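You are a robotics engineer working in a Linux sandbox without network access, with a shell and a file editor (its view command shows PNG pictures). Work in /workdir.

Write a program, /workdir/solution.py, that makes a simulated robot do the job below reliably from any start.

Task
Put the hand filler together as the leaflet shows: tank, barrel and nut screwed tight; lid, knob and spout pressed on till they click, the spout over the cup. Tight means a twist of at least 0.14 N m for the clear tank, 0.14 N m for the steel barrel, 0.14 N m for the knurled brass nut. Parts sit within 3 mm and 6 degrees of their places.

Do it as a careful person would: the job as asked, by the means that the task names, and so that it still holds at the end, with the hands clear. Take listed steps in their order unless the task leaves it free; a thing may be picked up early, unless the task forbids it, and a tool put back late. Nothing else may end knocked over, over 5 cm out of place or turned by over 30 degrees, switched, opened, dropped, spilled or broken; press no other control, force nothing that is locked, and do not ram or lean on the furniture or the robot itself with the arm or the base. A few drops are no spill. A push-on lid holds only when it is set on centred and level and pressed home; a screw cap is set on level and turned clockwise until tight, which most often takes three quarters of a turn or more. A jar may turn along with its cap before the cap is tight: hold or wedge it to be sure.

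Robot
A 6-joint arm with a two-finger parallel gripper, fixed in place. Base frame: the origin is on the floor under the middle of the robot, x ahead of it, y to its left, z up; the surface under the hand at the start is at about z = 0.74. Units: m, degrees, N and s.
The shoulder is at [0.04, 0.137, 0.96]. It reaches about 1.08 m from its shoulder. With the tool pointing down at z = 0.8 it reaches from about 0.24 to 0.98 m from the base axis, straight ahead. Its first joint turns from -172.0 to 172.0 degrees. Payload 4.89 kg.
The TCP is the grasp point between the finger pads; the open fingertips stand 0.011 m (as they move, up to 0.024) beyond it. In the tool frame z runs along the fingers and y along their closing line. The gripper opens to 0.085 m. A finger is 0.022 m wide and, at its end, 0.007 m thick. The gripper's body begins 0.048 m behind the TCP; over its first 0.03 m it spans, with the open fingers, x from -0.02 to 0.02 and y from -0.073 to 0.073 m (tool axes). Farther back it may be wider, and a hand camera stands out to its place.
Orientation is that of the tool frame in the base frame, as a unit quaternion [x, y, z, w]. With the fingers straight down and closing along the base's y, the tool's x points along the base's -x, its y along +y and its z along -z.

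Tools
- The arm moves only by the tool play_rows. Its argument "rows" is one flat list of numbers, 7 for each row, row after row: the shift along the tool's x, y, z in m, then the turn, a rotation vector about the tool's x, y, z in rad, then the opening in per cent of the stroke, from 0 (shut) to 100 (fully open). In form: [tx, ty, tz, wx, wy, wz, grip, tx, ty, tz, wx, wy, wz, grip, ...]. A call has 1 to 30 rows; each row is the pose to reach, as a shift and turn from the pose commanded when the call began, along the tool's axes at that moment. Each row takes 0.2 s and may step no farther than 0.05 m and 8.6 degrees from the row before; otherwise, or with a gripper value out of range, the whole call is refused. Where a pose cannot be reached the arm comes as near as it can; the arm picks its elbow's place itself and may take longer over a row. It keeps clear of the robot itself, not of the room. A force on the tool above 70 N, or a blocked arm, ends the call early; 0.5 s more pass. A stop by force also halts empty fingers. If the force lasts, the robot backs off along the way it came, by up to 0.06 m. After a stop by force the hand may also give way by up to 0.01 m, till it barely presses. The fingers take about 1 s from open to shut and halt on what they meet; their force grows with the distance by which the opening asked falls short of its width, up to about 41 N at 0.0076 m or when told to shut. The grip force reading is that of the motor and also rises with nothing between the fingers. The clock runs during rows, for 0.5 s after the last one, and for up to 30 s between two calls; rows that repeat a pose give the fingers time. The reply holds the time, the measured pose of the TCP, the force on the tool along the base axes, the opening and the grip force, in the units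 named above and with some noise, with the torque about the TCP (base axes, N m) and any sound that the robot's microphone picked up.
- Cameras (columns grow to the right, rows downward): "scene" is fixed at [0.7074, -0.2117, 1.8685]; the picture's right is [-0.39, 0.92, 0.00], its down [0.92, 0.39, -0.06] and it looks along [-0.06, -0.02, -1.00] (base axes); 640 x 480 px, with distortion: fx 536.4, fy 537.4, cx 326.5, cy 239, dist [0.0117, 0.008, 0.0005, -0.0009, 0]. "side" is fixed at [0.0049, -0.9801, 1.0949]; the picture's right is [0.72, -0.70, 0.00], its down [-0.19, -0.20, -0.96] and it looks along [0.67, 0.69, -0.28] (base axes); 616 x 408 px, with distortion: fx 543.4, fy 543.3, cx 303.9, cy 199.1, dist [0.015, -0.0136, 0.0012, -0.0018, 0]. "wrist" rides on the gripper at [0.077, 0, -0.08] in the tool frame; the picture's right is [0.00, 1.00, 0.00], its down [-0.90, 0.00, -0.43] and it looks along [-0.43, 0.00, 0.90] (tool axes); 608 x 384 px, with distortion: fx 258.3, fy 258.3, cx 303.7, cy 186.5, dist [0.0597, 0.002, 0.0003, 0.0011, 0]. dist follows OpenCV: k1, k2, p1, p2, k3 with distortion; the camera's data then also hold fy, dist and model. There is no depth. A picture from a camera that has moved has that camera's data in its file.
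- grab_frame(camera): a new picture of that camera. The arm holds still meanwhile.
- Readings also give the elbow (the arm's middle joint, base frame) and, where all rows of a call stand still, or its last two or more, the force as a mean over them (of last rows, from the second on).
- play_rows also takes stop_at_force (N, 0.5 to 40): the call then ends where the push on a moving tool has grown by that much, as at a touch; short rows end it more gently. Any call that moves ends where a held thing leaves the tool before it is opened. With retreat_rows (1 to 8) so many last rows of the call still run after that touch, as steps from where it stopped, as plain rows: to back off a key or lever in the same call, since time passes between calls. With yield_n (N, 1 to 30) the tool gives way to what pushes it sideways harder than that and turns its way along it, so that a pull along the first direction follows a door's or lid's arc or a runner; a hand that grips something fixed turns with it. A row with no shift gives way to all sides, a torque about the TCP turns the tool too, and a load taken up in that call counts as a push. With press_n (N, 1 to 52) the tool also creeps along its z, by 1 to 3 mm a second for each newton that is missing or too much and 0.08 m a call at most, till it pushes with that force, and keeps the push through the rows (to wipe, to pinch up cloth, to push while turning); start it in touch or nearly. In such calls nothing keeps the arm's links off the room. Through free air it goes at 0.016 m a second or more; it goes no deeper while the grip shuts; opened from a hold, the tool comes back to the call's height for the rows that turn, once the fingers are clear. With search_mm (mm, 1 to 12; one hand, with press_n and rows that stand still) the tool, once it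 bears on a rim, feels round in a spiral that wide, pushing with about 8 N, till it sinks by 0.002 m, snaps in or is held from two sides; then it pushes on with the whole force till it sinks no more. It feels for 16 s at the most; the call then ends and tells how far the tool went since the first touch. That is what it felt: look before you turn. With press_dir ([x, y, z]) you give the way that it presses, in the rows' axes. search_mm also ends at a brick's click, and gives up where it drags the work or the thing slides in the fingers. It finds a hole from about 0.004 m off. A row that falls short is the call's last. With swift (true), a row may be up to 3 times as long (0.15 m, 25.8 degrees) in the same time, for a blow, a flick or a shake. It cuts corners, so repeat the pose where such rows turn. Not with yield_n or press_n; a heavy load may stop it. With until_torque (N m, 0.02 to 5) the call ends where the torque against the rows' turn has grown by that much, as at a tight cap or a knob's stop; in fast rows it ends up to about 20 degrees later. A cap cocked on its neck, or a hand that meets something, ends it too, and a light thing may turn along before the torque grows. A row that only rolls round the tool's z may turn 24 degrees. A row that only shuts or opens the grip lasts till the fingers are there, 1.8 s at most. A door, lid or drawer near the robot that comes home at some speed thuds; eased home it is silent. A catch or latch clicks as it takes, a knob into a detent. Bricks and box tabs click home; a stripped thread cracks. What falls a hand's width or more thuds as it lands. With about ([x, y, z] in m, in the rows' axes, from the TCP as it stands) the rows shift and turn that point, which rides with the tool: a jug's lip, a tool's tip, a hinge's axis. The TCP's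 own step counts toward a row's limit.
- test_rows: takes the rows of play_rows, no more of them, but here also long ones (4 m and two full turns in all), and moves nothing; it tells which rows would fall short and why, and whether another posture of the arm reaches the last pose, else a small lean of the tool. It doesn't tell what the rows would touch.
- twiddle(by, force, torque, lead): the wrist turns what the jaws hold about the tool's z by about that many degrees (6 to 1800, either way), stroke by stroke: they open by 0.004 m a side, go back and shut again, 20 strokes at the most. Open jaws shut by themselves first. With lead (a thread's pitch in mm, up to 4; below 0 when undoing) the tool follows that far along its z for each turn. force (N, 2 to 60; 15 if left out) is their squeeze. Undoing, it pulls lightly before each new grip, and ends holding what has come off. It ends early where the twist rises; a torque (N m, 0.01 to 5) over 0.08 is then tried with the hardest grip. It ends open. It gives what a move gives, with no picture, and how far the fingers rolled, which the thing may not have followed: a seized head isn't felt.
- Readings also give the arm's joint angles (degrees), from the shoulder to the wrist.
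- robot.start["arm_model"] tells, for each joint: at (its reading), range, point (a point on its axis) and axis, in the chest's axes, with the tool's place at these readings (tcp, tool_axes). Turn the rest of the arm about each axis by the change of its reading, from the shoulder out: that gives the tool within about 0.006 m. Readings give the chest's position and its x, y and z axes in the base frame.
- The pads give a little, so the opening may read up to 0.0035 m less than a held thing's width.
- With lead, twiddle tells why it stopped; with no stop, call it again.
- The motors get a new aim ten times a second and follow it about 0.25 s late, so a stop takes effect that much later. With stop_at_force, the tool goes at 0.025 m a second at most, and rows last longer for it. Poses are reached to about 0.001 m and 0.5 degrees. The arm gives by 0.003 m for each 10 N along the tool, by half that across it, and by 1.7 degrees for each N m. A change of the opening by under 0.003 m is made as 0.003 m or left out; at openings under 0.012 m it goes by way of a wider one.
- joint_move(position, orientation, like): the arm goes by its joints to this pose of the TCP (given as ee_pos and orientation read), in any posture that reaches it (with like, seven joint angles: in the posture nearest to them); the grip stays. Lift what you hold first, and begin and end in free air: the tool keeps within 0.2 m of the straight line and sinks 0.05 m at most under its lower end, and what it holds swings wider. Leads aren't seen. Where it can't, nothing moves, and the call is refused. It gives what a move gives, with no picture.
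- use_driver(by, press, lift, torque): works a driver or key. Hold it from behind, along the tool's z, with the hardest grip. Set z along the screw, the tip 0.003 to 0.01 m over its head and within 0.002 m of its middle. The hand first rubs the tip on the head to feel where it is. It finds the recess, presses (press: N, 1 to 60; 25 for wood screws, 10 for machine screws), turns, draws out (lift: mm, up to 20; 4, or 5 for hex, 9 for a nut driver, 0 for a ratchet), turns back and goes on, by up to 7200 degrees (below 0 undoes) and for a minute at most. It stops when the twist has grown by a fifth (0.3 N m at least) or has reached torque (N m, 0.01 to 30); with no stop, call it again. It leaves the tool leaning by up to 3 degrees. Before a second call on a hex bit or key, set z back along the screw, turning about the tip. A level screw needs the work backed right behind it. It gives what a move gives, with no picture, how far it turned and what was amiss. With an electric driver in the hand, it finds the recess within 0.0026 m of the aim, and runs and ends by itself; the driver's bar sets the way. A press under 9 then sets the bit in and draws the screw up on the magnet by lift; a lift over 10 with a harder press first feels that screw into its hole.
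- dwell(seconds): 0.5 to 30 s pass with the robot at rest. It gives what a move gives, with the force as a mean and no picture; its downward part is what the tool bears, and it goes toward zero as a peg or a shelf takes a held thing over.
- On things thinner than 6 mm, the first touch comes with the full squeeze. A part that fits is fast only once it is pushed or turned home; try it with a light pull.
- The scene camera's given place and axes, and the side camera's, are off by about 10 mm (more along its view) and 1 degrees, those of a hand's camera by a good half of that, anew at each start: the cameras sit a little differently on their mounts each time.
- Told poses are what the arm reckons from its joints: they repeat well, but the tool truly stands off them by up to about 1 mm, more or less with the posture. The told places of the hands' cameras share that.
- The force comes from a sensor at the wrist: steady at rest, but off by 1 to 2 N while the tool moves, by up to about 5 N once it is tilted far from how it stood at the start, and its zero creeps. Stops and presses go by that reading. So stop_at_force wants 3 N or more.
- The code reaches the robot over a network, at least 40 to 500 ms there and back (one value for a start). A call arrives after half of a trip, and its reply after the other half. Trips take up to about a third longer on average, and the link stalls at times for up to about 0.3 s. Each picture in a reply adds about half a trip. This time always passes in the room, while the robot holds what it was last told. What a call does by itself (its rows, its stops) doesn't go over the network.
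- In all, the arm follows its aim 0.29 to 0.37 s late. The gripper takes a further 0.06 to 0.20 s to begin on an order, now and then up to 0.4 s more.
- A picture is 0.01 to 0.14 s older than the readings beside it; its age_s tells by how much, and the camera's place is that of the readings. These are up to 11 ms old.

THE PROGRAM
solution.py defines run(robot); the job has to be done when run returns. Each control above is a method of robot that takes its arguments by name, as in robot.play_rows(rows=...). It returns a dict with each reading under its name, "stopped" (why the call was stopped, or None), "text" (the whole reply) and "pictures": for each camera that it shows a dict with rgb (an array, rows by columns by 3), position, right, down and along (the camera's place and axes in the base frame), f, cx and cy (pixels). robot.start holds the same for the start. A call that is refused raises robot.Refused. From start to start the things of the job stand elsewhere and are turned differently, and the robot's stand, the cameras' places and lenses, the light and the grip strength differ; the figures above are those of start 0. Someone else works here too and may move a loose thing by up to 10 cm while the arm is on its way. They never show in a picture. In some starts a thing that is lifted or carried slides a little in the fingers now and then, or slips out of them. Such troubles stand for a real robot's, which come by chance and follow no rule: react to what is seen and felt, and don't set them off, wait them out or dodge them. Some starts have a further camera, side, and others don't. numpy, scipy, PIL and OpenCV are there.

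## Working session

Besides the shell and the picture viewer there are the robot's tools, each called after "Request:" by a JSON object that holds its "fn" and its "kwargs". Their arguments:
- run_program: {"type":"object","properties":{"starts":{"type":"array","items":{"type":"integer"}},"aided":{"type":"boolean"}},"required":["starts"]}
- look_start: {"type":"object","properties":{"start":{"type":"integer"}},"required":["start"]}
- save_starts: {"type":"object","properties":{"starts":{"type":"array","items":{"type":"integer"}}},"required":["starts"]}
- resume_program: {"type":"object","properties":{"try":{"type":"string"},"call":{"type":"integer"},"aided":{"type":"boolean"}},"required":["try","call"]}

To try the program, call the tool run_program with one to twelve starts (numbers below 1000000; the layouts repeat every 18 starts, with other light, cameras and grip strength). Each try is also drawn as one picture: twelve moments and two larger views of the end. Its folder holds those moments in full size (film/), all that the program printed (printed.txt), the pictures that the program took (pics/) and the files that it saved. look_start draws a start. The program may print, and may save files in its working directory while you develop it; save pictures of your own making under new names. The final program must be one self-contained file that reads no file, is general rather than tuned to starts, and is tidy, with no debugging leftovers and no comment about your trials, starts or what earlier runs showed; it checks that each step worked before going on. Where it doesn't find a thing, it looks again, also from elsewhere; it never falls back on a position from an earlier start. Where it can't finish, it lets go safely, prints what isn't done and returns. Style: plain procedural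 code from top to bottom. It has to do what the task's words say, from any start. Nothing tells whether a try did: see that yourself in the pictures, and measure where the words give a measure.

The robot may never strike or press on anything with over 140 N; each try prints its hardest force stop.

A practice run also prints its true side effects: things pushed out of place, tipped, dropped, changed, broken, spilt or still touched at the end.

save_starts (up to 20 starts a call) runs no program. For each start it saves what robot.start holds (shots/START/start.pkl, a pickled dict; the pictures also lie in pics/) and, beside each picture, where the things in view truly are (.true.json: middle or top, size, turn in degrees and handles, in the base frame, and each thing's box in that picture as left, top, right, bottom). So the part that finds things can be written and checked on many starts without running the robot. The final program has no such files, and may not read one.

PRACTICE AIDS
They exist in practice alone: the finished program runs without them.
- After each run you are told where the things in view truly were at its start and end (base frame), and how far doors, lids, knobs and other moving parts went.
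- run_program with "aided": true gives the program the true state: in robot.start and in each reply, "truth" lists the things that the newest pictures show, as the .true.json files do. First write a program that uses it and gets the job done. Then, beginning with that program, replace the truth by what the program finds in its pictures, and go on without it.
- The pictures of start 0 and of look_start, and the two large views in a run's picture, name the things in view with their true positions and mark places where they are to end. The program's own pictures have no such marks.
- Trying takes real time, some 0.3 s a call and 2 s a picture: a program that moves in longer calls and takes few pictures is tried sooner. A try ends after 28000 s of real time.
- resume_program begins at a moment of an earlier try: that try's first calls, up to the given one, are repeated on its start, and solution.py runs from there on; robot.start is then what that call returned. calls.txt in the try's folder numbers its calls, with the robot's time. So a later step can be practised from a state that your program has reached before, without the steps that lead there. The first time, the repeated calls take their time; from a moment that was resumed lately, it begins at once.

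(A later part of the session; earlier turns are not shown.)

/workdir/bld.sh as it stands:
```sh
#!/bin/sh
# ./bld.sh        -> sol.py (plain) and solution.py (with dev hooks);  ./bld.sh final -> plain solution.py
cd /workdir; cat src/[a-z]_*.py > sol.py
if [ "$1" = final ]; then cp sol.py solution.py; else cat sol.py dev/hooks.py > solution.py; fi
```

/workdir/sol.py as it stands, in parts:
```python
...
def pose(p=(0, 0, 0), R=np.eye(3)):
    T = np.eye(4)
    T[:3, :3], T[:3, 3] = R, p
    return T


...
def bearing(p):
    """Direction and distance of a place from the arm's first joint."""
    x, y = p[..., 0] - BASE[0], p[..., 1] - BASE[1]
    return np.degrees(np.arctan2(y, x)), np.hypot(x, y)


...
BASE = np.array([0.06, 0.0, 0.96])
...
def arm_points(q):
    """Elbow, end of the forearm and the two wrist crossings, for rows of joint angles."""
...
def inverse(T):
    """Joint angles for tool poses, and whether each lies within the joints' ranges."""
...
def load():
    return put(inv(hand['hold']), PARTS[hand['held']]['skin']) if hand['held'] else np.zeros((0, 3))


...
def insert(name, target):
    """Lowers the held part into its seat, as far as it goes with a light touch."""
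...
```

```bash
cd /workdir && cat src/g_job.py
```

```text
# ---------------------------------------------------------------- knowing where things are

EASIEST_FIRST = ('cup', 'lid', 'strainer', 'ring', 'nut', 'knob', 'blue valve', 'yellow valve', 'spout', 'tank', 'barrel',
                 'piston', 'spring')
FOUND = 0.14  # the least score of a part that is really there


def find_foot(azimuth):
    """Looks for the foot, first at the given bearing and then to either side."""
    for turn in (0, 22, -22, 44, -44, 66, -66):
        views = [overview(azimuth + turn, 0.67)]
        T, score = find_fixture(views, 'foot', place_at(azimuth + turn, 0.66), 0.2, np.arange(0, 360, 6))
        if score > 0.2:
            views.append(overview(bearing(T[:3, 3])[0] + 9, bearing(T[:3, 3])[1]))
            T, score = find_fixture(views[1:], 'foot', place_at(*bearing(T[:3, 3])), 0.03, np.arange(0, 360, 6))
        if score > 0.25:
            return T
    raise Stuck('the foot was not found')


def sweep(reach, shift=0):
    azimuth = bearing(world['fixtures']['foot'][:3, 3])[0]
    azimuths = azimuth + shift + np.linspace(35, -50, 8)
    if bearing(hand['tool'][:3, 3])[0] < azimuth - 8:
        azimuths = azimuths[::-1]
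    return [overview(a, reach) for a in azimuths]


def find_leaflet(views):
    azimuth, reach = bearing(world['fixtures']['foot'][:3, 3])
    p = place_at(azimuth + 5, reach + 0.16)
    near = sorted(views, key=lambda view: abs(bearing(view['eye'])[0] - azimuth))[:4]
    world['fixtures']['leaflet'] = find_fixture(near, 'leaflet', p, 0.16, azimuth - 90 + np.arange(-45, 45, 3))[0]


def find_boards(views):
    azimuth = bearing(world['fixtures']['foot'][:3, 3])[0]
    for name, side in (('parts board', 29), ('fittings board', -21)):
        p = place_at(azimuth + side, 0.7)
        near = sorted(views, key=lambda view: np.linalg.norm(view['eye'] - p))[:3]
        T, score = find_fixture(near, name, p, 0.28, np.arange(0, 360, 4))
        world['fixtures'].pop(name, None)
        if score > 0.2:
            world['fixtures'][name] = T


def find_parts(views):
    """Notes where the loose parts lie, and returns all likely places of each."""
    loose = [name for name in EASIEST_FIRST if name not in world['fitted']]
    world['parts'] = {name: world['parts'][name] for name in world['fitted']}
    places = {}
    for name in loose:
        places[name] = [T for T, score in candidates(views, name, world['fixtures']['foot'][:3, 3], 0.76) if score > 0.1]
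        if places[name]:
            world['parts'][name] = places[name][0]
    return places


def move_foot(T):
    for name in world['fitted']:
        world['parts'][name] = T @ inv(world['fixtures']['foot']) @ world['parts'][name]
    world['fixtures']['foot'] = T


def check_fixture(views, name, reaches=(4, 3, 2, 1.5, 1.5)):
    """Fits the foot or a board anew; returns whether it is still about where it was."""
    T = world['fixtures'][name]
    others = solids_near(T[:3, 3], 0.25, tuple(FIXTURES))
    T, score = fit(views, FIXTURES[name], T, [0.002, 0.002, 0.001, 0, 0, 0.01], reaches, others=others)
    if score > 0.22 and name == 'foot':
        move_foot(T)
    elif score > 0.22:
        world['fixtures'][name] = T
    return score > 0.22


def get_bearings(start):
    """Finds the foot, calibrates the wrist camera on it, and surveys the table."""
    scene = start['pictures']['scene']
    eye, along = np.array(scene['position']), np.array(scene['along'])
    world['fixtures']['foot'] = find_foot(bearing(eye + along * (TABLE - eye[2]) / along[2])[0])
    views = sweep(0.68)
    learn_table(views)
    find_leaflet(views)
    foot = world['fixtures']['foot'][:3, 3] + 0.026 * UP
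    close = []
    for turn in (0, 20, -20):
        for yaw, pitch, far in ((-110, 0, 0.25), (-35, -10, 0.22), (35, 20, 0.27), (110, 0, 0.22)):
            T = aimed(foot, bearing(foot)[0] + yaw + turn, pitch, 0, far)
            if clearance(T[None], OPEN, solids())[0] > 0.03:
                travel(T, OPEN)
                close.append(look())
        if len(close) > 2 and calibrate(close + showing(views, foot, 2)) > 0.33:
            break
    else:
        raise Stuck('the camera could not be calibrated')
    views = [place_view(view) for view in views]
    find_leaflet(views)
    find_boards(views)
    find_parts(views)


def survey(round_=0):
    """Looks over the whole table again, each round from elsewhere."""
    views = sweep((0.68, 0.52, 0.74)[round_ % 3], (0, -3, 5)[round_ % 3])
    foot = world['fixtures']['foot'][:3, 3]
    near = sorted(views, key=lambda view: np.linalg.norm(view['eye'] - foot))[:3]
    if not check_fixture(near, 'foot'):
        T, score = find_fixture(near, 'foot', np.r_[foot[:2], TABLE], 0.14, np.arange(0, 360, 5))
        if score > 0.25:
            move_foot(T)
    find_boards(views)
    return find_parts(views)


def examine(name, guess):
    """Looks closely at a part. Returns whether it was there, and whether all around it was as expected."""
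    P = PARTS[name]
    world['parts'][name] = guess
    p = put(guess, P['middle'])
    views = close_looks(put(guess, P['skin'][::5]), (name,))
    if not views:
        return False, True
    settled = True
    for other, T in list(world['fixtures'].items()):
        if other != 'leaflet' and distance(standing(FIXTURES[other], T)[0], p[None])[0] < (0.2 if at_seat(name) else 0.06):
            if other == 'foot' or not at_seat(name):
                settled &= check_fixture(views, other)
    for other, T in list(world['parts'].items()):
        if other != name and other not in world['fitted'] and np.linalg.norm(put(T, PARTS[other]['skin']) - p, axis=1).min() < 0.07:
            T, score = study(views, other, T)
            settled &= score > 0.7 * FOUND
            if score > 0.7 * FOUND:
                world['parts'][other] = T
    T, score = study(views, name, world['parts'][name])
    if score < 2 * FOUND:
        T, score = max([(T, score)] + [study(views, name, T) for T, _ in candidates(views, name, p, 0.12)[:2]], key=lambda f: f[1])
    if score < FOUND:
        del world['parts'][name]
        return False, settled
    world['parts'][name] = T
    if np.linalg.norm(put(T, P['middle']) - p) > 0.04:
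        return examine(name, T)
    return True, settled


def locate(name):
    """Finds the exact pose of a part, searching the table if it is not where it was."""
    if name in world['parts'] and all(examine(name, world['parts'][name])):
        return
    for round_ in range(3):
        known = [world['parts'][name]] if name in world['parts'] else []
        for guess in (known + survey(round_)[name])[:3]:
            if examine(name, guess)[0]:
                return
    raise Stuck(f'the {name} was not found')


def off_seat(name):
    """How far a part is beside its seat and above it, and by how many degrees it leans or is turned."""
    P, T = PARTS[name], inv(seat_of(name)) @ world['parts'][name]
    if P['either_end'] and T[2, 2] < 0:
        T = T @ pose(UP * P['height']) @ spin(180, 1)
    middle = put(T, P['middle']) - P['middle']
    return np.hypot(*middle[:2]), middle[2], max(angle(T[:3, 2], UP), 0 if P['round'] else angle(T[:3, 0], np.eye(3)[0]))


def at_seat(name, above=0.012):
    beside, height, lean = off_seat(name)
    return beside < 0.003 and -0.003 < height < above and lean < 6


# ---------------------------------------------------------------- handling the parts

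def pick(name, plan, lift=LIFT):
    """Takes a part with the planned grasp, after a last look at it."""
    P, G = PARTS[name], plan['hold']
    travel(plan['part'] @ G @ pose(-UP * APPROACH), plan['gap'])
    view = look()
    sideways = np.array([1, 1, 0.3, 0, 0, 0]) * MM
    T, score = fit(as_solid([view], name), P['body'], plan['part'], sideways, (3, 2, 1.5, 1.5), P['middle'],
                   solids_near(put(plan['part'], P['middle']), 0.09, (name,)))
    if score < 0.7 * FOUND:
        world['shunned'].append(T @ G)
        raise Trouble(f'the {name} is not where it was')
    straight(T @ G @ pose(-UP * 0.02))
    straight(T @ G, 0.004, stop_at_force=5)
    if np.linalg.norm(hand['tool'][:3, 3] - (T @ G)[:3, 3]) > 0.002:
        world['shunned'].append(T @ G)
        raise Trouble(f'the fingers met something on the way to the {name}')
    set_grip(0)
    if not -0.0035 < hand['gap'] - plan['width'] < 0.0015:
        world['shunned'].append(T @ G)
        set_grip(max(plan['gap'], hand['gap'] + 0.005))
        raise Trouble(f'the fingers did not close on the {name} as they should')
    hand.update(held=name, hold=G, width=hand['gap'], asked=0)
    if lift:
        straight(shifted(hand['tool'], UP * lift), 0.008)


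def check_hold(view):
    """Measures how the held part sits in the fingers, where it may have slid or swung."""
    name, P = hand['held'], PARTS[hand['held']]
    guess, seen = hand['tool'] @ inv(hand['hold']), as_solid([view], name)
    pivot = put(hand['hold'], UP * (tip_reach(hand['gap']) - 0.006))
    T, score = fit(seen, P['body'], guess, [0.7 * MM, 0.1 * MM, 0.5 * MM, 0, 0.01, 0], (3, 2, 1.5, 1.5), pivot, axes=hand['tool'][:3, :3])
    offsets = lattice((0.014, 0, 0.014), 0.002) @ hand['tool'][:3, :3].T
    centre = pose(put(guess, pivot), hand['tool'][:3, :3])
    swung = [centre @ spin(swing, 1) @ inv(centre) @ guess for swing in range(-30, 31, 5)]
    scores = np.array([scan(seen, P['body'], A, offsets, 1) for A in swung])
    fits = [fit(seen, P['body'], shifted(swung[k], offsets[scores[k].argmax()]), [0.002, 0.1 * MM, 0.002, 0, 0.05, 0],
                (4, 3, 2, 1.5, 1.5), pivot, axes=hand['tool'][:3, :3]) for k in np.argsort(-scores.max(1))[:4]]
    best = max(fits, key=lambda f: f[1])
    slid = best[1] > 1.2 * score + 0.03
    T = best[0] if slid else T
    hand['hold'], world['parts'][name] = inv(T) @ hand['tool'], T
    return slid


def let_go(opening=0.006):
    """Opens the fingers a little and draws them back."""
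    hand['held'] = None
    set_grip(hand['gap'] + opening + MM)
    back_off()


def back_off():
    for back in (APPROACH, 0.02):
        goal = hand['tool'] @ pose(-UP * back)
        if inverse(goal)[1][0]:
            return straight(goal)
    return straight(shifted(hand['tool'], UP * 0.02))


def lower(goal):
    """Lowers the held part to the goal, or till it touches; returns how far it stays above the goal."""
    straight(goal, 0.002, stop_at_force=4)
    return hand['tool'][2, 3] - goal[2, 3]


def set_down(target):
    """Puts the held part down on the table."""
    name = hand['held']
    travel(shifted(target @ hand['hold'], UP * 0.02))
    check_hold(look())
    straight(shifted(target @ hand['hold'], UP * 0.008))
    if lower(shifted(target @ hand['hold'], -UP * 0.006)) < 0.0005:
        lower(shifted(hand['tool'], -UP * 0.01))
    let_go(0.012)
    world['parts'][name] = target


def aim_at_seat(name, turn):
    """Brings the held part just over the mouth of its seat; returns the tool poses there and at the seat."""
    P = PARTS[name]
    rise = UP * (P['mouth'] - P['seat'][2])
    travel(shifted(seat_of(name) @ turn @ hand['hold'], rise + UP * 0.016))
    for _ in range(3):
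        view = look()
        if not check_fixture([view], 'foot'):
            raise Trouble('the foot is not where it was')
        if not check_hold(view):
            break
        straight(shifted(seat_of(name) @ turn @ hand['hold'], rise + UP * 0.016))
    goal = seat_of(name) @ turn @ hand['hold']
    return shifted(goal, rise + UP * 0.004), goal


def insert(name, target):
    """Lowers the held part into its seat, as far as it goes with a light touch."""
    P = PARTS[name]
    in_foot = inv(seat_of(name)) @ target
    over, goal = aim_at_seat(name, pose(R=in_foot[:3, :3]))
    allowed = dict(set=0.0025, sink=0.004, press=0.0045, screw=0.0095)[P['fit']]
    goal = shifted(goal, UP * in_foot[2, 3])
    straight(over)
    beyond_goal = 0 if P['fit'] == 'sink' else 0.003
    for k in range(13):
        aside = (0 if k == 0 else 1.3 if k < 7 else 2.6) * MM * spin(60 * k + 30 * (k > 6))[:3, 0]
        if k:
            straight(shifted(hand['tool'], UP * 0.003))
            straight(shifted(goal, aside + UP * (hand['tool'][2, 3] - goal[2, 3])))
        if lower(shifted(goal, aside - UP * beyond_goal)) - beyond_goal < allowed:
            return
    straight(shifted(over, UP * 0.012))
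    raise Trouble(f'the {name} did not go into its seat')


def press_home(hardest=30):
    """Pushes straight down, a little at a time, till it clicks; returns whether it did."""
    start, clicked = hand['tool'], False
    for _ in range(16):
        reply = play([shifted(hand['tool'], -UP * 0.0012)] * 3)
        if clicked or hand['force'][2] > hardest or start[2, 3] - hand['tool'][2, 3] > 0.008:
            break
        clicked = 'heard' in reply['text']
    clicked |= 'heard' in reply['text']
    play([shifted(hand['tool'], UP * 0.0003 * max(hand['force'][2], 0))] * 2)
    return clicked


def screw_tight():
    """Turns the held part till its twist is well over what the task asks; returns whether it got there."""
    name, hand['held'] = hand['held'], None
    for _ in range(2):
        reply = note(hand['robot'].twiddle(by=1200, force=20, torque=0.2, lead=3))
        hand['asked'] = hand['gap']
        if reply['stopped'] and 'twist' in reply['stopped']:
            break
    world['parts'][name] = seat_of(name)
    back_off()
    return bool(reply['stopped']) and 'torque asked' in reply['stopped']


def press_from_above(name):
    """Presses a part that sits on its seat home with the shut fingertips."""
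    top = put(world['parts'][name], UP * (PARTS[name]['height'] + tip_reach(0)))
    T = np.array([pose(top) @ facing(bearing(top)[0] + yaw) for yaw in range(-90, 91, 30)])
    T = T[np.argmax(clearance(T, 0, solids((name,))) - 1e-5 * effort(T, hand['tool']))]
    travel(shifted(T, UP * 0.02), 0)
    lower(shifted(T, -UP * 0.004))
    clicked = press_home(45)
    back_off()
    return clicked


def move_aside(name):
    plan = plan_standing(name)
    if plan:
        pick(name, plan)
        set_down(plan['target'])
    return bool(plan)


def make_room(name):
    """Moves the nearest loose part that keeps the fingers from this one."""
    X = put(world['parts'][name], PARTS[name]['skin'])
    gaps = {other: min(distance(solid, X).min() for solid in standing(PARTS[other]['body'], T))
            for other, T in world['parts'].items() if other != name and other not in world['fitted']}
    for other in sorted(gaps, key=gaps.get):
        if gaps[other] < 0.06:
            locate(other)
            if move_aside(other):
                return
    raise Trouble(f'there is no way to take the {name}')


def recover():
    """After a step that failed: puts down what is held, and gets the fingers clear."""
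    if hand['held']:
        name = hand['held']
        T = world['parts'][name]
        X = put(pose(R=T[:3, :3]), PARTS[name]['skin'])
        set_down(pose(free_spot(name) - UP * X[:, 2].min(), T[:3, :3]))
    elif clearance(hand['tool'][None], hand['gap'], solids())[0] < 0.015:
        back_off()


def fit_part(name):
    """Works on one part till a look shows it fast in its seat."""
    P, fast, world['shunned'] = PARTS[name], False, []
    for _ in range(14):
        try:
            recover()
            locate(name)
            if at_seat(name, 0.0022) and (fast or P['fit'] in ('set', 'sink')):
                world['fitted'].append(name)
                return
            if at_seat(name) and P['fit'] == 'press':
                fast = press_from_above(name)
                continue
            plan = plan_fitting(name)
            if plan is None:
                if not move_aside(name):
                    make_room(name)
                continue
            started = at_seat(name) and P['fit'] == 'screw'
            pick(name, plan, 0 if started else LIFT)
            if not started:
                insert(name, plan['target'])
            if P['fit'] == 'screw':
                fast = screw_tight()
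            else:
                fast = P['fit'] == 'press' and press_home()
                let_go()
                world['parts'][name] = seat_of(name)
        except Trouble as trouble:
            print(f'{name}: {trouble}')
    raise Stuck(f'the {name} could not be fitted')


def run(robot):
    hand['robot'] = robot
    note(robot.start)
    try:
        get_bearings(robot.start)
        for name in PARTS:
            fit_part(name)
            print(f'{name}: fitted')
    except (Stuck, Trouble, robot.Refused) as reason:
        print(f'Stopped: {reason}. Not done:', ', '.join(name for name in PARTS if name not in world['fitted']))
    try:
        recover()
        straight(shifted(hand['tool'], UP * 0.06), 0.03)
    except (Trouble, robot.Refused):
        let_go()
```

```bash
cd /workdir && ./bld.sh && ls runs | tail -5 && cat vw.py && cat dev/off.py && python - <<'E'
import pickle,numpy as np,sys
sys.path.insert(0,'.')
import sol as S
R=pickle.load(open('runs/021_start10/reach.pkl','rb'))
from collections import Counter
print(Counter(r[2][:90] if 'short' not in r[2] else r[2].split(':',1)[1][:200].split(';')[0][-60:] for r in R).most_common(8))
print(R[0])
E
```

```text
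017_start10
018_start10
019_start10
020_start10
021_start10
"""vw.py RUN n1 n2 ...  : views with the world's belief drawn; 'h' suffix crops on the held part; 'n:name' crops on a part"""
from dev.off import *
d=glob.glob('/workdir/runs/%s*'%sys.argv[1])[0]; ims=[]
for a in sys.argv[2:]:
    raw=a.startswith('r'); a=a.lstrip('r'); n,_,nm=a.partition(':'); h=n.endswith('h'); n=int(n.rstrip('h'))
    f='%s/v%03d.pkl'%(d,n); world.update(pk(f)['world']); v=load(f); nm=v['d']['held'] if h else nm
    if nm:
        T=world['parts'][nm]; ims.append(draw(v,[] if raw else [(PARTS[nm]['body'],T)],400,put(T,PARTS[nm]['skin']*1.2)))
    else: ims.append(draw(v,[] if raw else things(),1.0 if len(sys.argv)>4 else 1.4))
mont(ims,'v/a.png',4 if nm else 2,labels=sys.argv[2:])
import sys,glob,pickle,time; sys.path[:0]=['/workdir']
from sol import *
import sol
from mont import mont,pk
np.set_printoptions(precision=4,suppress=True,linewidth=200)
TN={'blue valve':'blue valve','yellow valve':'yellow valve','barrel':'steel barrel','tank':'clear tank','spring':'brass spring','strainer':'green strainer','piston':'piston','lid':'black tank lid','nut':'knurled brass nut','ring':'red stop ring','knob':'black palm knob','cup':'orange drip cup','spout':'white spout','foot':'filler foot','parts board':'filler parts board','fittings board':'filler fittings board','leaflet':'hand filler leaflet'}
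def load(f):
    d=pk(f)
    if d['rgb'].ndim<3: d['rgb']=cv2.imdecode(d['rgb'],1)
    v=make_view(d,pose(d['p'],d['R']),d['gap']); v['truth']={t['name']:t for t in d.get('truth') or []}; v['name']=f; v['d']=d; return v
def reset(): world.update(mount=np.eye(4),fixtures={},parts={},fitted=[],shunned=[],table=None,edge=None)
def draw(v,things,scale=1.5,box=None,gamma=0.8):
    im=(255*(v['image'][:,:,::-1]/255)**gamma).astype(np.uint8); x0=y0=0
    if box is not None:
        uv=project(v,box)[0]; x0,y0=np.clip(uv.min(0)-14,0,[590,370]).astype(int); x1,y1=np.maximum(uv.max(0)+14,[x0+10,y0+10]).astype(int); im=im[y0:y1,x0:x1]; scale=scale/max(im.shape[:2])
    im=cv2.resize(im,None,fx=scale,fy=scale,interpolation=cv2.INTER_CUBIC)
    for body,T in things:
        X=put(T,outline(body,put(inv(T),v['eye']))[0]); X=X[in_sight(v,X)]
        for u in (project(v,X)[0]-[x0,y0]+0.5)*scale-0.5: cv2.circle(im,tuple((u*16).astype(int).tolist()),10,(255,0,255),-1,cv2.LINE_AA,4)
    return im
def things(): return [(FIXTURES[n],T) for n,T in world['fixtures'].items()]+[(PARTS[n]['body'],T) for n,T in world['parts'].items()]
def centre(n,T): return put(T,np.array([0,-0.0255 if n=='spout' else 0,PARTS[n]['height']/2]))
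def yaw(T): return np.degrees(np.arctan2(T[1,0],T[0,0]))
wrap=lambda a:(a+180)%360-180
RUNS=sorted(glob.glob('/workdir/runs/00[678]_*'))
[('every row is in reach', 799), ('8, 19, 20 (row 18: joint 6 at its end (1 is at the shoulder)', 17), ('8, 19, 20 (row 17: joint 6 at its end (1 is at the shoulder)', 15), ('8, 19, 20 (row 16: joint 6 at its end (1 is at the shoulder)', 15), ('ow 19, 20 (row 19: joint 6 at its end (1 is at the shoulder)', 15), (' row 20 (row 20: joint 6 at its end (1 is at the shoulder)', 12), (" row 20 (row 20: the arm would meet the robot's body", 8), ('8, 19, 20 (row 15: joint 6 at its end (1 is at the shoulder)', 6)]
(array([-0.35049361,  0.29414905,  2.27110905,  2.10134476,  1.58836503,
       -0.69508869]), array([[-0.86021406, -0.27995103, -0.42621497,  0.40301119],
       [-0.36732235,  0.91993153,  0.13711406,  0.01274486],
       [ 0.35370337,  0.27450573, -0.8941703 ,  0.77693306],
       [ 0.        ,  0.        ,  0.        ,  1.        ]]), 'every row is in reach')
```

```bash
cd /workdir && python - <<'E'
import pickle,numpy as np,sys
sys.path.insert(0,'.')
import sol as S
np.set_printoptions(precision=2,suppress=True,linewidth=200)
R=pickle.load(open('runs/021_start10/reach.pkl','rb'))
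q=np.array([r[0] for r in R]); 
for r in R:
    if 'body' in r[2]:
        a=S.arm_points(r[0][None])[0]
        print(np.degrees(r[0]).round(0), 'fore r,z %.2f %.2f'%(np.hypot(*(a[1,:2]-S.BASE[:2])),a[1,2]),'w2 %.2f %.2f'%(np.hypot(*(a[3,:2]-S.BASE[:2])),a[3,2]),'tcp',r[1][:3,3], r[2].split('short:')[1][:30])
ok=np.array(['every' in r[2] for r in R]); print(np.degrees(q[ok].min(0)),np.degrees(q[ok].max(0)))
print([r[2] for r in R if 'body' not in r[2] and 'joint 6' not in r[2] and 'every' not in r[2]][:3])
E
grep -n "foot" runs/019_start10/printed.txt | head -5; for f in shots/*/; do python - "$f" <<'E'
import sys,json,glob,numpy as np
f=glob.glob(sys.argv[1]+'pics/*scene*.true.json')
if f:
    t=json.load(open(f[0])); t=t if isinstance(t,list) else t.get('things',t)
    for x in t:
        if 'filler foot' in x['name']:
            c=x.get('centre') or x.get('middle'); print(sys.argv[1][6:-1],round(np.degrees(np.arctan2(c[1],c[0]-0.06))),end='; ')
E
done
```

```text
[-58.  48. 146. 239. 116.  65.] fore r,z 0.22 0.86 w2 0.32 0.94 tcp [ 0.32 -0.37  0.78]  row 20 (row 20: the arm would
[-124.   22.  102.   77.   47.  -24.] fore r,z 0.49 1.14 w2 0.57 1.06 tcp [ 0.07 -0.52  0.94]  row 18, 19, 20 (row 18: the a
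[-50. -16. 145. 102.  33. 122.] fore r,z 0.19 1.12 w2 0.31 1.08 tcp [0.45 0.06 0.96]  row 20 (row 20: the arm would
[-114.   28.  155.  208.   76.   48.] fore r,z 0.18 0.94 w2 0.30 0.98 tcp [ 0.09 -0.41  0.77]  row 19, 20 (row 19: the arm w
[-119.   12.  143.  138.   76.  -58.] fore r,z 0.26 1.02 w2 0.38 1.00 tcp [ 0.09 -0.34  0.77]  row 19, 20 (row 19: the arm w
[ 31.  58. 152. 262. 119.  76.] fore r,z 0.17 0.85 w2 0.26 0.93 tcp [0.39 0.22 0.8 ]  row 20 (row 20: the arm would
[-133.   25.  151.  169.   48.   14.] fore r,z 0.21 0.95 w2 0.33 0.94 tcp [ 0.08 -0.41  0.76]  row 17, 18, 19, 20 (row 17: t
[-75.  61. 147. 264.  95. -56.] fore r,z 0.19 0.82 w2 0.28 0.90 tcp [ 0.28 -0.4   0.77]  row 17, 18, 19, 20 (row 17: t
[-122.   27.  142.  111.   54. -109.] fore r,z 0.27 0.96 w2 0.35 0.87 tcp [ 0.21 -0.28  0.77]  row 18, 19, 20 (row 18: the a
[-120.   26.  112.  129.   38. -119.] fore r,z 0.45 1.05 w2 0.56 1.03 tcp [ 0.09 -0.62  0.89]  row 19, 20 (row 19: the arm w
[-114.    1.  133.  135.   53.  -16.] fore r,z 0.29 1.11 w2 0.41 1.12 tcp [ 0.15 -0.47  0.92]  row 20 (row 20: the arm would
[ -84.   59.  148.  255.  130. -141.] fore r,z 0.18 0.83 w2 0.29 0.90 tcp [ 0.08 -0.39  0.78]  row 16, 17, 18, 19, 20 (row 1
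[-108.    7.  150.  204.   47.   -2.] fore r,z 0.21 1.02 w2 0.31 1.09 tcp [ 0.21 -0.48  0.97]  row 20 (row 20: the arm would
[ 50. -22. 132. 106.  89.  61.] fore r,z 0.21 1.22 w2 0.34 1.22 tcp [0.14 0.31 0.98]  row 18, 19, 20 (row 18: the a
[ 29.   8. 150. 163. 149.  59.] fore r,z 0.21 1.02 w2 0.34 1.03 tcp [0.37 0.09 0.9 ]  row 20 (row 20: the arm would
[-126.  -29.  152.  129.   53.   16.] fore r,z 0.12 1.12 w2 0.26 1.12 tcp [ 0.15 -0.36  0.93]  row 18, 19, 20 (row 18: the a
[-109.   -5.  135.  160.   71. -145.] fore r,z 0.27 1.13 w2 0.38 1.18 tcp [ 0.11 -0.51  0.98]  row 20 (row 20: the arm would
[ 34.  44.  90. 150. 153.  33.] fore r,z 0.58 0.99 w2 0.69 1.02 tcp [0.69 0.33 0.91]  row 20 (row 20: the arm would
[-116.81  -45.97   11.41   26.43   26.44 -167.9 ] [ 94.33  88.76 155.8  267.23 154.54 167.49]
['would fall short: row 18 (row 18: joint 3 at its end (1 is at the shoulder); short by 0.041 m and 253.0 degrees; another posture of the arm reaches the last pose)']
1:   2     5  find_fixture -> foot 0.50 err [ 6.4 -0.7 -0. ] 
2:   4     8  find_fixture -> foot 0.56 err [ 3.6  2.  -0. ] 
16:  42    98    check foot 0.57 shift [ 0.5 -0.4  0.1] err [ 1.1 -0.3 -0.1]
18:  44   100    check foot 0.55 shift [-0.1 -0.1 -0.1] err [ 1.  -0.4 -0.2]
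44:  85   156    check foot 0.51 shift [-0.2  0.5  0.7] err [0.7 0.1 0.5]
0 -27; 1 66; 10 -20; 11 -25; 12 -20; 13 23; 14 -22; 15 -21; 16 60; 17 -27; 18 -27; 19 66; 2 41; 20 41; 21 60; 22 -28; 23 -24; 24 67; 25 -28; 26 -20; 27 -28; 28 -20; 29 -25; 3 60; 30 -20; 31 23; 32 -22; 33 -21; 34 59; 35 -27; 4 -28; 5 -24; 6 67; 7 -28; 8 -20; 9 -28; 
```

```bash
cd /workdir && python - <<'E'
import pickle,numpy as np,sys
sys.path.insert(0,'.')
import sol as S
np.set_printoptions(precision=2,suppress=True,linewidth=200)
R=pickle.load(open('runs/021_start10/reach.pkl','rb'))
L=[]
for r in R:
    a=S.arm_points(r[0][None])[0]; rr=np.hypot(*(a[1,:2]-S.BASE[:2]))
    if rr<0.36 and a[1,2]<0.96 and 'joint' not in r[2]: L.append((round(a[1,2],2),round(rr,2),int(np.degrees(r[0][0])),'OK' if 'every' in r[2] else 'BODY'))
print(sorted(L))
E
sed -n 30,48p runs/019_start10/printed.txt; cat t14.py
```

```text
[(np.float64(0.79), np.float64(0.22), 73, 'OK'), (np.float64(0.8), np.float64(0.3), -21, 'OK'), (np.float64(0.82), np.float64(0.19), -75, 'BODY'), (np.float64(0.82), np.float64(0.27), 23, 'OK'), (np.float64(0.83), np.float64(0.18), -84, 'BODY'), (np.float64(0.83), np.float64(0.3), 12, 'OK'), (np.float64(0.83), np.float64(0.33), 2, 'OK'), (np.float64(0.85), np.float64(0.17), 30, 'BODY'), (np.float64(0.86), np.float64(0.22), -58, 'BODY'), (np.float64(0.86), np.float64(0.36), -8, 'OK'), (np.float64(0.87), np.float64(0.16), 69, 'OK'), (np.float64(0.87), np.float64(0.27), -64, 'OK'), (np.float64(0.87), np.float64(0.32), -73, 'OK'), (np.float64(0.88), np.float64(0.32), -68, 'OK'), (np.float64(0.88), np.float64(0.33), 32, 'OK'), (np.float64(0.89), np.float64(0.17), 48, 'OK'), (np.float64(0.89), np.float64(0.29), -59, 'OK'), (np.float64(0.89), np.float64(0.29), 66, 'OK'), (np.float64(0.89), np.float64(0.34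), 30, 'OK'), (np.float64(0.9), np.float64(0.29), -6, 'OK'), (np.float64(0.9), np.float64(0.29), -2, 'OK'), (np.float64(0.91), np.float64(0.19), -17, 'OK'), (np.float64(0.91), np.float64(0.21), 46, 'OK'), (np.float64(0.91), np.float64(0.25), -47, 'OK'), (np.float64(0.91), np.float64(0.32), -37, 'OK'), (np.float64(0.91), np.float64(0.35), -84, 'OK'), (np.float64(0.92), np.float64(0.18), -90, 'OK'), (np.float64(0.92), np.float64(0.24), 58, 'OK'), (np.float64(0.92), np.float64(0.26), -97, 'OK'), (np.float64(0.93), np.float64(0.18), 31, 'OK'), (np.float64(0.93), np.float64(0.22), -27, 'OK'), (np.float64(0.93), np.float64(0.23), -20, 'OK'), (np.float64(0.93), np.float64(0.26), -28, 'OK'), (np.float64(0.93), np.float64(0.32), -74, 'OK'), (np.float64(0.93), np.float64(0.36), 76, 'OK'), (np.float64(0.94), np.float64(0.18), -114, 'BODY'), (np.float64(0.94), np.float64(0.18), -42, 'OK'), (np.float64(0.94), np.float64(0.2), -45, 'OK'), (np.float64(0.94), np.float64(0.2), 8, 'OK'), (np.float64(0.94), np.float64(0.25), -48, 'OK'), (np.float64(0.94), np.float64(0.27), -33, 'OK'), (np.float64(0.94), np.float64(0.29), 8, 'OK'), (np.float64(0.94), np.float64(0.32), 10, 'OK'), (np.float64(0.94), np.float64(0.33), 21, 'OK'), (np.float64(0.94), np.float64(0.34), -30, 'OK'), (np.float64(0.94), np.float64(0.34), -7, 'OK'), (np.float64(0.94), np.float64(0.34), 11, 'OK'), (np.float64(0.94), np.float64(0.35), -96, 'OK'), (np.float64(0.95), np.float64(0.21), -133, 'BODY'), (np.float64(0.95), np.float64(0.21), 8, 'OK'), (np.float64(0.95), np.float64(0.23), 5, 'OK'), (np.float64(0.95), np.float64(0.23), 7, 'OK'), (np.float64(0.95), np.float64(0.24), -73, 'OK'), (np.float64(0.95), np.float64(0.27), -80, 'OK'), (np.float64(0.95), np.float64(0.31), 11, 'OK'), (np.float64(0.95), np.float64(0.31), 68, 'OK'),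 (np.float64(0.95), np.float64(0.33), -19, 'OK'), (np.float64(0.95), np.float64(0.35), -2, 'OK'), (np.float64(0.95), np.float64(0.36), -78, 'OK'), (np.float64(0.96), np.float64(0.21), -39, 'OK'), (np.float64(0.96), np.float64(0.24), -36, 'OK'), (np.float64(0.96), np.float64(0.24), 72, 'OK'), (np.float64(0.96), np.float64(0.27), -121, 'BODY'), (np.float64(0.96), np.float64(0.27), 2, 'OK'), (np.float64(0.96), np.float64(0.28), 16, 'OK'), (np.float64(0.96), np.float64(0.29), -62, 'OK')]
  61   123    ~ play_rows stopped in row 5: the force on the tool changed by as much as was asked; the commanded pose now lies on the ro  F [ 0.6 -0.8  0.7] gap 14.7 
  61   123    lower -> left 6.4 F [ 0.6 -0.8  0.7] 
  64   127    ~ play_rows stopped in row 4: the force on the tool changed by as much as was asked; the commanded pose now lies on the ro  F [ 0.9 -1.   0.8] gap 14.7 
  64   127    lower -> left 6.7 F [ 0.9 -1.   0.8] 
  67   131    ~ play_rows stopped in row 4: the force on the tool changed by as much as was asked; the commanded pose now lies on the ro  F [ 0.1 -0.5  0.4] gap 14.7 
  67   131    lower -> left 7.6 F [ 0.1 -0.5  0.4] 
  70   134    ~ play_rows stopped in row 4: the force on the tool changed by as much as was asked; the commanded pose now lies on the ro  F [ 0.1 -0.7  0.3] gap 14.7 
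  70   134    lower -> left 7.5 F [ 0.1 -0.7  0.3] 
  73   138    ~ play_rows stopped in row 4: the force on the tool changed by as much as was asked; the commanded pose now lies on the ro  F [-0.1 -0.5  0.5] gap 14.7 
  73   138    lower -> left 7.5 F [-0.1 -0.5  0.5] 
  76   142    ~ play_rows stopped in row 5: the force on the tool changed by as much as was asked; the commanded pose now lies on the ro  F [ 0.7 -0.5  0.7] gap 14.7 
  76   142    lower -> left 6.8 F [ 0.7 -0.5  0.7] 
  79   146    ~ play_rows stopped in row 6: the force on the tool changed by as much as was asked; the commanded pose now lies on the ro  F [ 0.8 -0.9 -0.1] gap 14.7 
  79   146    lower -> left 5.3 F [ 0.8 -0.9 -0.1] 
  85   156    check foot 0.51 shift [-0.2  0.5  0.7] err [0.7 0.1 0.5]
  85   156    study -> blue valve 0.39 err [ 0.6 -0.4  0.4] lean 0/0 v21 
  85   156    locate -> off seat 0.4 -0.5 0.4 
blue valve: fitted
  85   156  fit_part yellow valve
from dev.off import *
O={**pk('o0.pkl'),**pk('o1.pkl')}
def desc(p):
    T=p['part']@p['hold']; U=p['target']@p['hold']; G=p['hold']
    return 'merit %.1f slant %.0f tilt %.0f>%.0f side %.1f tipz %.1f r %.2f'%(p['merit'],angle(G[:3,2],-UP),angle(T[:3,2],-UP),angle(U[:3,2],-UP),(p['gap']-p['width'])*500,put(G,UP*tip_reach(p['width']))[2]*1000,bearing(T[:3,3])[1])
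for d in RUNS[int(sys.argv[1])::int(sys.argv[2])]:
    reset(); world.update(O[d]); world['shunned']=[]; print(d)
    for n in PARTS:
        if np.linalg.norm(O[d,n]['e2'])>5: world['parts'].pop(n); print('   skip',n)
    for n in PARTS:
        msg=''; t0=time.time()
        for k in range(4):
            if n not in world['parts']: break
            p=plan_fitting(n)
            if p: msg+=' FIT '+desc(p); break
            p=plan_standing(n)
            if not p: msg+=' NONE lean %.0f'%angle(world['parts'][n][:3,2],UP); break
            msg+=(' STAND ' if p['target'][2,2]>.9 else ' LAY ')+desc(p); world['parts'][n]=p['target']
        world['parts'][n]=seat_of(n); world['fitted'].append(n)
        if len(sys.argv)>3 or 'NONE' in msg or 'STAND' in msg or p['merit']<0: print('  %-12s %.1fs'%(n,time.time()-t0),msg,flush=True)
```

```bash
cd /workdir && sed -n 1,29p runs/019_start10/printed.txt | cut -c1-200; echo ...; sed -n 48,110p runs/019_start10/printed.txt | cut -c1-210
```

```text
   2     5  find_fixture -> foot 0.50 err [ 6.4 -0.7 -0. ] 
   4     8  find_fixture -> foot 0.56 err [ 3.6  2.  -0. ] 
  20    26  find_fixture -> leaflet 0.59  
  29    44  calibrate -> 0.57 n=6 err [ 0.7  0.  -0.2] 
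  29    44  find_fixture -> leaflet 0.58 err [-94.7   0.5   0. ] 
  29    44  find_fixture -> parts board 0.41  
  29    44  find_fixture -> fittings board 0.52 err [ 0.5 -0.6  0. ] 
  29    44  find_parts -> cup:1 lid:1 strainer:1 ring:1 nut:2 knob:3 blue valve:1 yellow valve:2 spout:4 tank:4 barrel:5 piston:5 spring:1 (13s)
  29    44  fit_part blue valve
  33    77    check fittings board 0.52 shift [ 0.1 -0.6  0.1] err [ 0.6 -1.2  0.1]
  33    77    study -> knob 0.53 err [ 0.4 -1.2 -0.5] lean 1/0 v16 
  33    77    study -> blue valve 0.39 err [-0.1 -0.5  0.7] lean 1/0 v16 
  33    77    plan_fitting -> merit 3.5 slant 0 tilt 1>0 side 7.5 tipz 11.7 r 0.73 tgt lean 0 
  35    83    prelook 0.55 shift [ 0.1 -0.2  0. ] err [-0.1 -0.7  0.7] lean 1/0 v17
  39    90    pick -> gap 14.7 F [-0.2 -0.5 -0.1] 
  42    98    check foot 0.57 shift [ 0.5 -0.4  0.1] err [ 1.1 -0.3 -0.1]
  42    98    hold True [0.21, 0.29, 0.4, 0.35, 0.37] shift [-5.   0.   5.5] swing 10.0 err [ 0.1 -0.2 -0.7] lean 0/1 => err [ 4.6 -2.3 -6.2] lean 10/1 v18
  44   100    check foot 0.55 shift [-0.1 -0.1 -0.1] err [ 1.  -0.4 -0.2]
  44   100    hold False [0.36, 0.3, 0.32, 0.34, 0.31] shift [ 0. -0.  0.] swing 0.0 err [ 5.3 -2.7 -5.2] lean 0/10 => err [ 5.3 -2.7 -5.2] lean 0/10 v19
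  46   104    ~ play_rows stopped in row 7: the force on the tool changed by as much as was asked; the commanded pose now lies on the ro  F [-0.4 -0.4  0.7] gap 14.7 
  46   104    lower -> left 7.6 F [-0.4 -0.4  0.7] 
  49   108    ~ play_rows stopped in row 4: the force on the tool changed by as much as was asked; the commanded pose now lies on the ro  F [ 0.3 -0.9  0.6] gap 14.7 
  49   108    lower -> left 7.5 F [ 0.3 -0.9  0.6] 
  52   112    ~ play_rows stopped in row 4: the force on the tool changed by as much as was asked; the commanded pose now lies on the ro  F [-0.3 -0.2  0.2] gap 14.7 
  52   112    lower -> left 7.7 F [-0.3 -0.2  0.2] 
  55   115    ~ play_rows stopped in row 4: the force on the tool changed by as much as was asked; the commanded pose now lies on the ro  F [ 0.2 -0.6  0.6] gap 14.7 
  55   115    lower -> left 7.4 F [ 0.2 -0.6  0.6] 
  58   119    ~ play_rows stopped in row 4: the force on the tool changed by as much as was asked; the commanded pose now lies on the ro  F [ 0.  -0.4  0.7] gap 14.7 
  58   119    lower -> left 7.6 F [ 0.  -0.4  0.7] 
...
  85   156  fit_part yellow valve
  89   167    check parts board 0.47 shift [ 0.6 -0.6 -0.1] err [ 1.   0.5 -0.1]
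  89   167    study -> lid 0.38 err [-0.4 -0.2  0.2] lean 1/0 v23 
  89   167    study -> yellow valve 0.56 err [0.8 0.1 1.2] lean 1/0 v23 
  89   167    plan_fitting -> merit 3.3 slant 0 tilt 1>0 side 7.5 tipz 11.7 r 0.46 tgt lean 0 
  91   174    prelook 0.62 shift [-0.  -0.2 -0. ] err [ 0.8 -0.1  1.2] lean 1/0 v24
  95   181    pick -> gap 14.7 F [ 0.3 -0.7 -0.1] 
  97   186    check foot 0.59 shift [-0.1 -0.4 -0.4] err [ 0.6 -0.3  0.1]
  97   186    hold False [0.28, 0.35, 0.31, 0.37, 0.31] shift [0. 0. 0.] swing 0.0 err [ 1.  -1.3  0.3] lean 0/1 => err [ 1.  -1.3  0.3] lean 0/1 v25
  99   190    ~ play_rows stopped in row 8: the force on the tool changed by as much as was asked; the commanded pose now lies on the ro  F [ 0.1 -1.   0.3] gap 14.7 
  99   190    lower -> left 3.8 F [ 0.1 -1.   0.3] 
 105   201    check foot 0.57 shift [-0.2  0.3  0.1] err [ 0.4 -0.   0.2]
 105   201    study -> yellow valve 0.52 err [ 0.3 -0.5  1.1] lean 1/0 v27 
 105   201    locate -> off seat 0.9 0.5 0.7 
yellow valve: fitted
 105   201  fit_part barrel
 110   215    check fittings board 0.53 shift [0.2 0.5 0.5] err [ 0.8 -0.8  0.6]
 110   215    study -> piston 0.27 err [ 0.6 -0.4  0.7] lean 0/0 v29 
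 110   215    study -> barrel 0.50 err [ 0.6 -0.1  1.2] lean 89/89 v29 
 110   215    plan_fitting -> None 
 110   215    plan_standing -> merit 8.1 slant 90 tilt 1>1 side 7.5 tipz 54.4 r 0.82 tgt lean 91 
 112   222    prelook 0.50 shift [ 0.4  0.1 -0. ] err [ 0.9 -0.   1.2] lean 89/89 v30
 116   229    ~ play_rows stopped in row 5: the held thing left the tool; the commanded pose is now the measured one  F [-0.2 -0.2 -0.2] gap 0.0 
barrel: the barrel left the fingers
 121   239    check fittings board 0.56 shift [-0.4  0.1 -0.3] err [ 0.5 -0.6  0.3]
 121   239    study -> piston 0.31 err [ 0.7 -0.4  1.2] lean 1/0 v32 
 121   239    study -> barrel 0.11 err [-0.3 -8.8 24.8] lean 106/90 v32 
 121   239    study -> barrel 0.45 err [-0.1 -0.   0.7] lean 90/90 v32 
 121   239    study -> barrel 0.15 err [81.6 90.  17.4] lean 165/90 v32 
 121   239    plan_fitting -> None 
 121   239    plan_standing -> merit 8.4 slant 90 tilt 0>1 side 7.5 tipz 54.4 r 0.82 tgt lean 91 
 123   253    prelook 0.53 shift [ 0.8 -0.1  0. ] err [ 0.7 -0.1  0.7] lean 90/90 v33
 127   261    pick -> gap 30.1 F [ 0.3 -0.8 -3.3] 
 130   271    hold False [0.33, 0.33, 0.38, 0.37, 0.24] shift [ 0.1 -0.   0. ] swing -0.0 err [-0.5 -0.3  1.3] lean 91/90 => err [-0.4 -0.2  1.2] lean 91/90 v34
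 132   274    ~ play_rows stopped in row 6: the force on the tool changed by as much as was asked; the commanded pose now lies on the ro  F [ 0.  -0.7 -2.2] gap 30.1 
 132   274    lower -> left 7.2 F [ 0.  -0.7 -2.2] 
 138   285    study -> barrel 0.49 err [ 0.1 -0.5  1.7] lean 91/91 v36 
 138   285    plan_fitting -> None 
 138   285    plan_standing -> merit -5.4 slant 55 tilt 36>55 side 7.5 tipz 34.0 r 0.56 tgt lean 0 
 141   295    prelook 0.38 shift [-0.5  0.2 -0. ] err [-0.4 -0.3  1.7] lean 91/91 v37
 145   303    pick -> gap 30.1 F [-0.4 -0.4 -3.3] 
 148   312    hold True [0.23, 0.38, 0.25, 0.28, 0.29] shift [-0.9  0.   0.1] swing 4.1 err [-0.6  1.2 -0.1] lean 0/0 => err [-0.4  0.6  0.5] lean 4/0 v38
 150   315    lower -> left 22.3 F [-0.5 -0.9 -1.5] 
 157   328    study -> barrel 0.12 err [ 0.3 -0.8  1.8] lean 0/0 v40 
 157   328    study -> barrel 0.13 err [ 0.3 -0.7  0.1] lean 0/0 v40 
 157   328    study -> barrel 0.12 err [ 0.3 -1.   0.6] lean 1/0 v40 
 157   328    survey (0,)
 175   360      check foot 0.60 shift [ 0.1  0.4 -0.7] err [ 0.5  0.4 -0.5]
 175   360      find_fixture -> parts board 0.42 err [ 0.3  1.3 -0. ] 
 175   360      find_fixture -> fittings board 0.52  
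 175   360      find_parts -> cup:1 lid:1 strainer:1 ring:1 nut:2 knob:1 spout:5 tank:2 barrel:4 piston:5 spring:1 (12s)
 180   394    study -> barrel 0.10 err [461.3 279.8 -22.3] lean 90/0 v50 
 180   394    study -> barrel 0.13 err [462.6 352.2 -21.9] lean 90/0 v50 
 180   394    study -> barrel 0.12 err [463.8 282.4 -16.4] lean 103/0 v50 
 185   411    study -> barrel 0.10 err [465.5 484.4 -23.6] lean 93/0 v52 
 185   411    study -> barrel 0.14 err [367.2 586.6   5.2] lean 179/0 v52 
 185   411    study -> barrel 0.10 err [466.4 377.  -20. ] lean 90/0 v52 
 189   425    check foot 0.57 shift [ 0.3 -0.5  0.4] err [ 0.7 -0.1 -0.1]
 189   425    study -> barrel 0.19 err [244.9 310.7  20.9] lean 91/0 v54 
 189   425    study -> barrel 0.22 err [235.1 310.   21.5] lean 90/0 v54 
 189   425    study -> barrel 0.15 err [182.6 305.4  20.9] lean 62/0 v54 
 189   425    locate -> off seat 25.8 -20.9 90.1 (47s)
 189   425    plan_fitting -> None 
```

```bash
cd /workdir && sed -n 148,152p runs/019_start10/calls.txt | cut -c1-300; cat runs/020_start10/printed.txt | cut -c1-250 | head -30; python - <<'E'
from dev.off import *
d=pk('runs/019_start10/v038.pkl'); T=pose(d['p'],d['R']); q=inverse(T)[0]; print(np.degrees(q), arm_points(q), bearing(arm_points(q)))
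E
```

```text
148 312.6 s grab_frame
149 314.1 s play_rows
150 315.3 s play_rows
151 316.9 s play_rows
152 317.8 s play_rows
clock: 313.6
ee_pos: [0.3671, -0.4533, 0.8081]
orientation: [0.539, 0.704, -0.283, 0.365]
force: [-0.3, -0.9, -1.7]
mean force: [-0.31, -0.92, -1.42]
wrist_torque: [0.23, 0.01, 0.05]
finger_gap: 0.0301
grasp_force: 28.6
joint angles: [-67.0, 45.7, 0.0, 137.4, 237.8, 96.7, 4.4]
elbow: [0.1849, -0.277, 1.257]
chest position: [-0.0001, 0.0001, 0.96]
chest axes: [[1.0, 0.0, 0.0], [0.0, 1.0, 0.0], [0.0, 0.0, 1.0]]
{'stopped': None, 'text': 'every row is in reach', 'every row is in reach': '', 'truth': [{'name': 'filler foot', 'centre': [0.584, -0.194, 0.766], 'size': [0.22, 0.14, 0.052], 'yaw': 5.0, 'tilt': 0, 'foot_top_z': [0.74, 0.792]}, {'name': 'yellow val
{'stopped': None, 'text': 'every row is in reach', 'every row is in reach': '', 'truth': [{'name': 'filler foot', 'centre': [0.584, -0.194, 0.766], 'size': [0.22, 0.14, 0.052], 'yaw': 5.0, 'tilt': 0, 'foot_top_z': [0.74, 0.792]}, {'name': 'yellow val
{'stopped': None, 'text': "would fall short: row 1 (row 1: the arm would meet the robot's body; short by 0.015 m and 0.0 degrees; no clear posture reaches the last pose from here; it does with the tool turned by [-2.0, 8.0, -12.0] degrees about the b
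[0.3672, -0.4536, 0.8045] [-67.0, 46.5, 0.0, 137.2, 238.3, 96.7, 4.4] None [-0.7, -0.9, -1.4]
[0.3672, -0.4536, 0.7995] [-67.0, 47.4, 0.0, 136.9, 239.0, 96.7, 4.4] None [-0.5, -1.0, -1.5]
[0.3673, -0.4538, 0.7958] [-67.0, 48.1, 0.0, 136.7, 239.5, 96.7, 4.4] None [-0.6, -1.0, -1.6]
clock: 317.5
ee_pos: [0.3673, -0.4538, 0.7958]
orientation: [0.539, 0.704, -0.283, 0.365]
force: [-0.6, -1.0, -1.6]
wrist_torque: [0.29, 0.0, 0.07]
finger_gap: 0.0301
grasp_force: 29.2
joint angles: [-67.0, 48.1, 0.0, 136.7, 239.5, 96.7, 4.4]
elbow: [0.19, -0.2882, 1.244]
joints allow a turn about the tool's z of: [170.0, -180.0]
chest position: [-0.0001, 0.0001, 0.96]
chest axes: [[1.0, 0.0, 0.0], [0.0, 1.0, 0.0], [0.0, 0.0, 1.0]]
[[-67.0074  45.7455 137.3414 237.8393  96.7276   4.3831]] [[[ 0.1789 -0.2802  1.2566]
  [ 0.1707 -0.2608  0.8652]
  [ 0.294  -0.2084  0.8652]
  [ 0.3165 -0.2615  0.9467]]] (array([[-67.0074, -67.0074, -41.6931, -45.5483]]), array([[0.3044, 0.2833, 0.3134, 0.3663]]))
```

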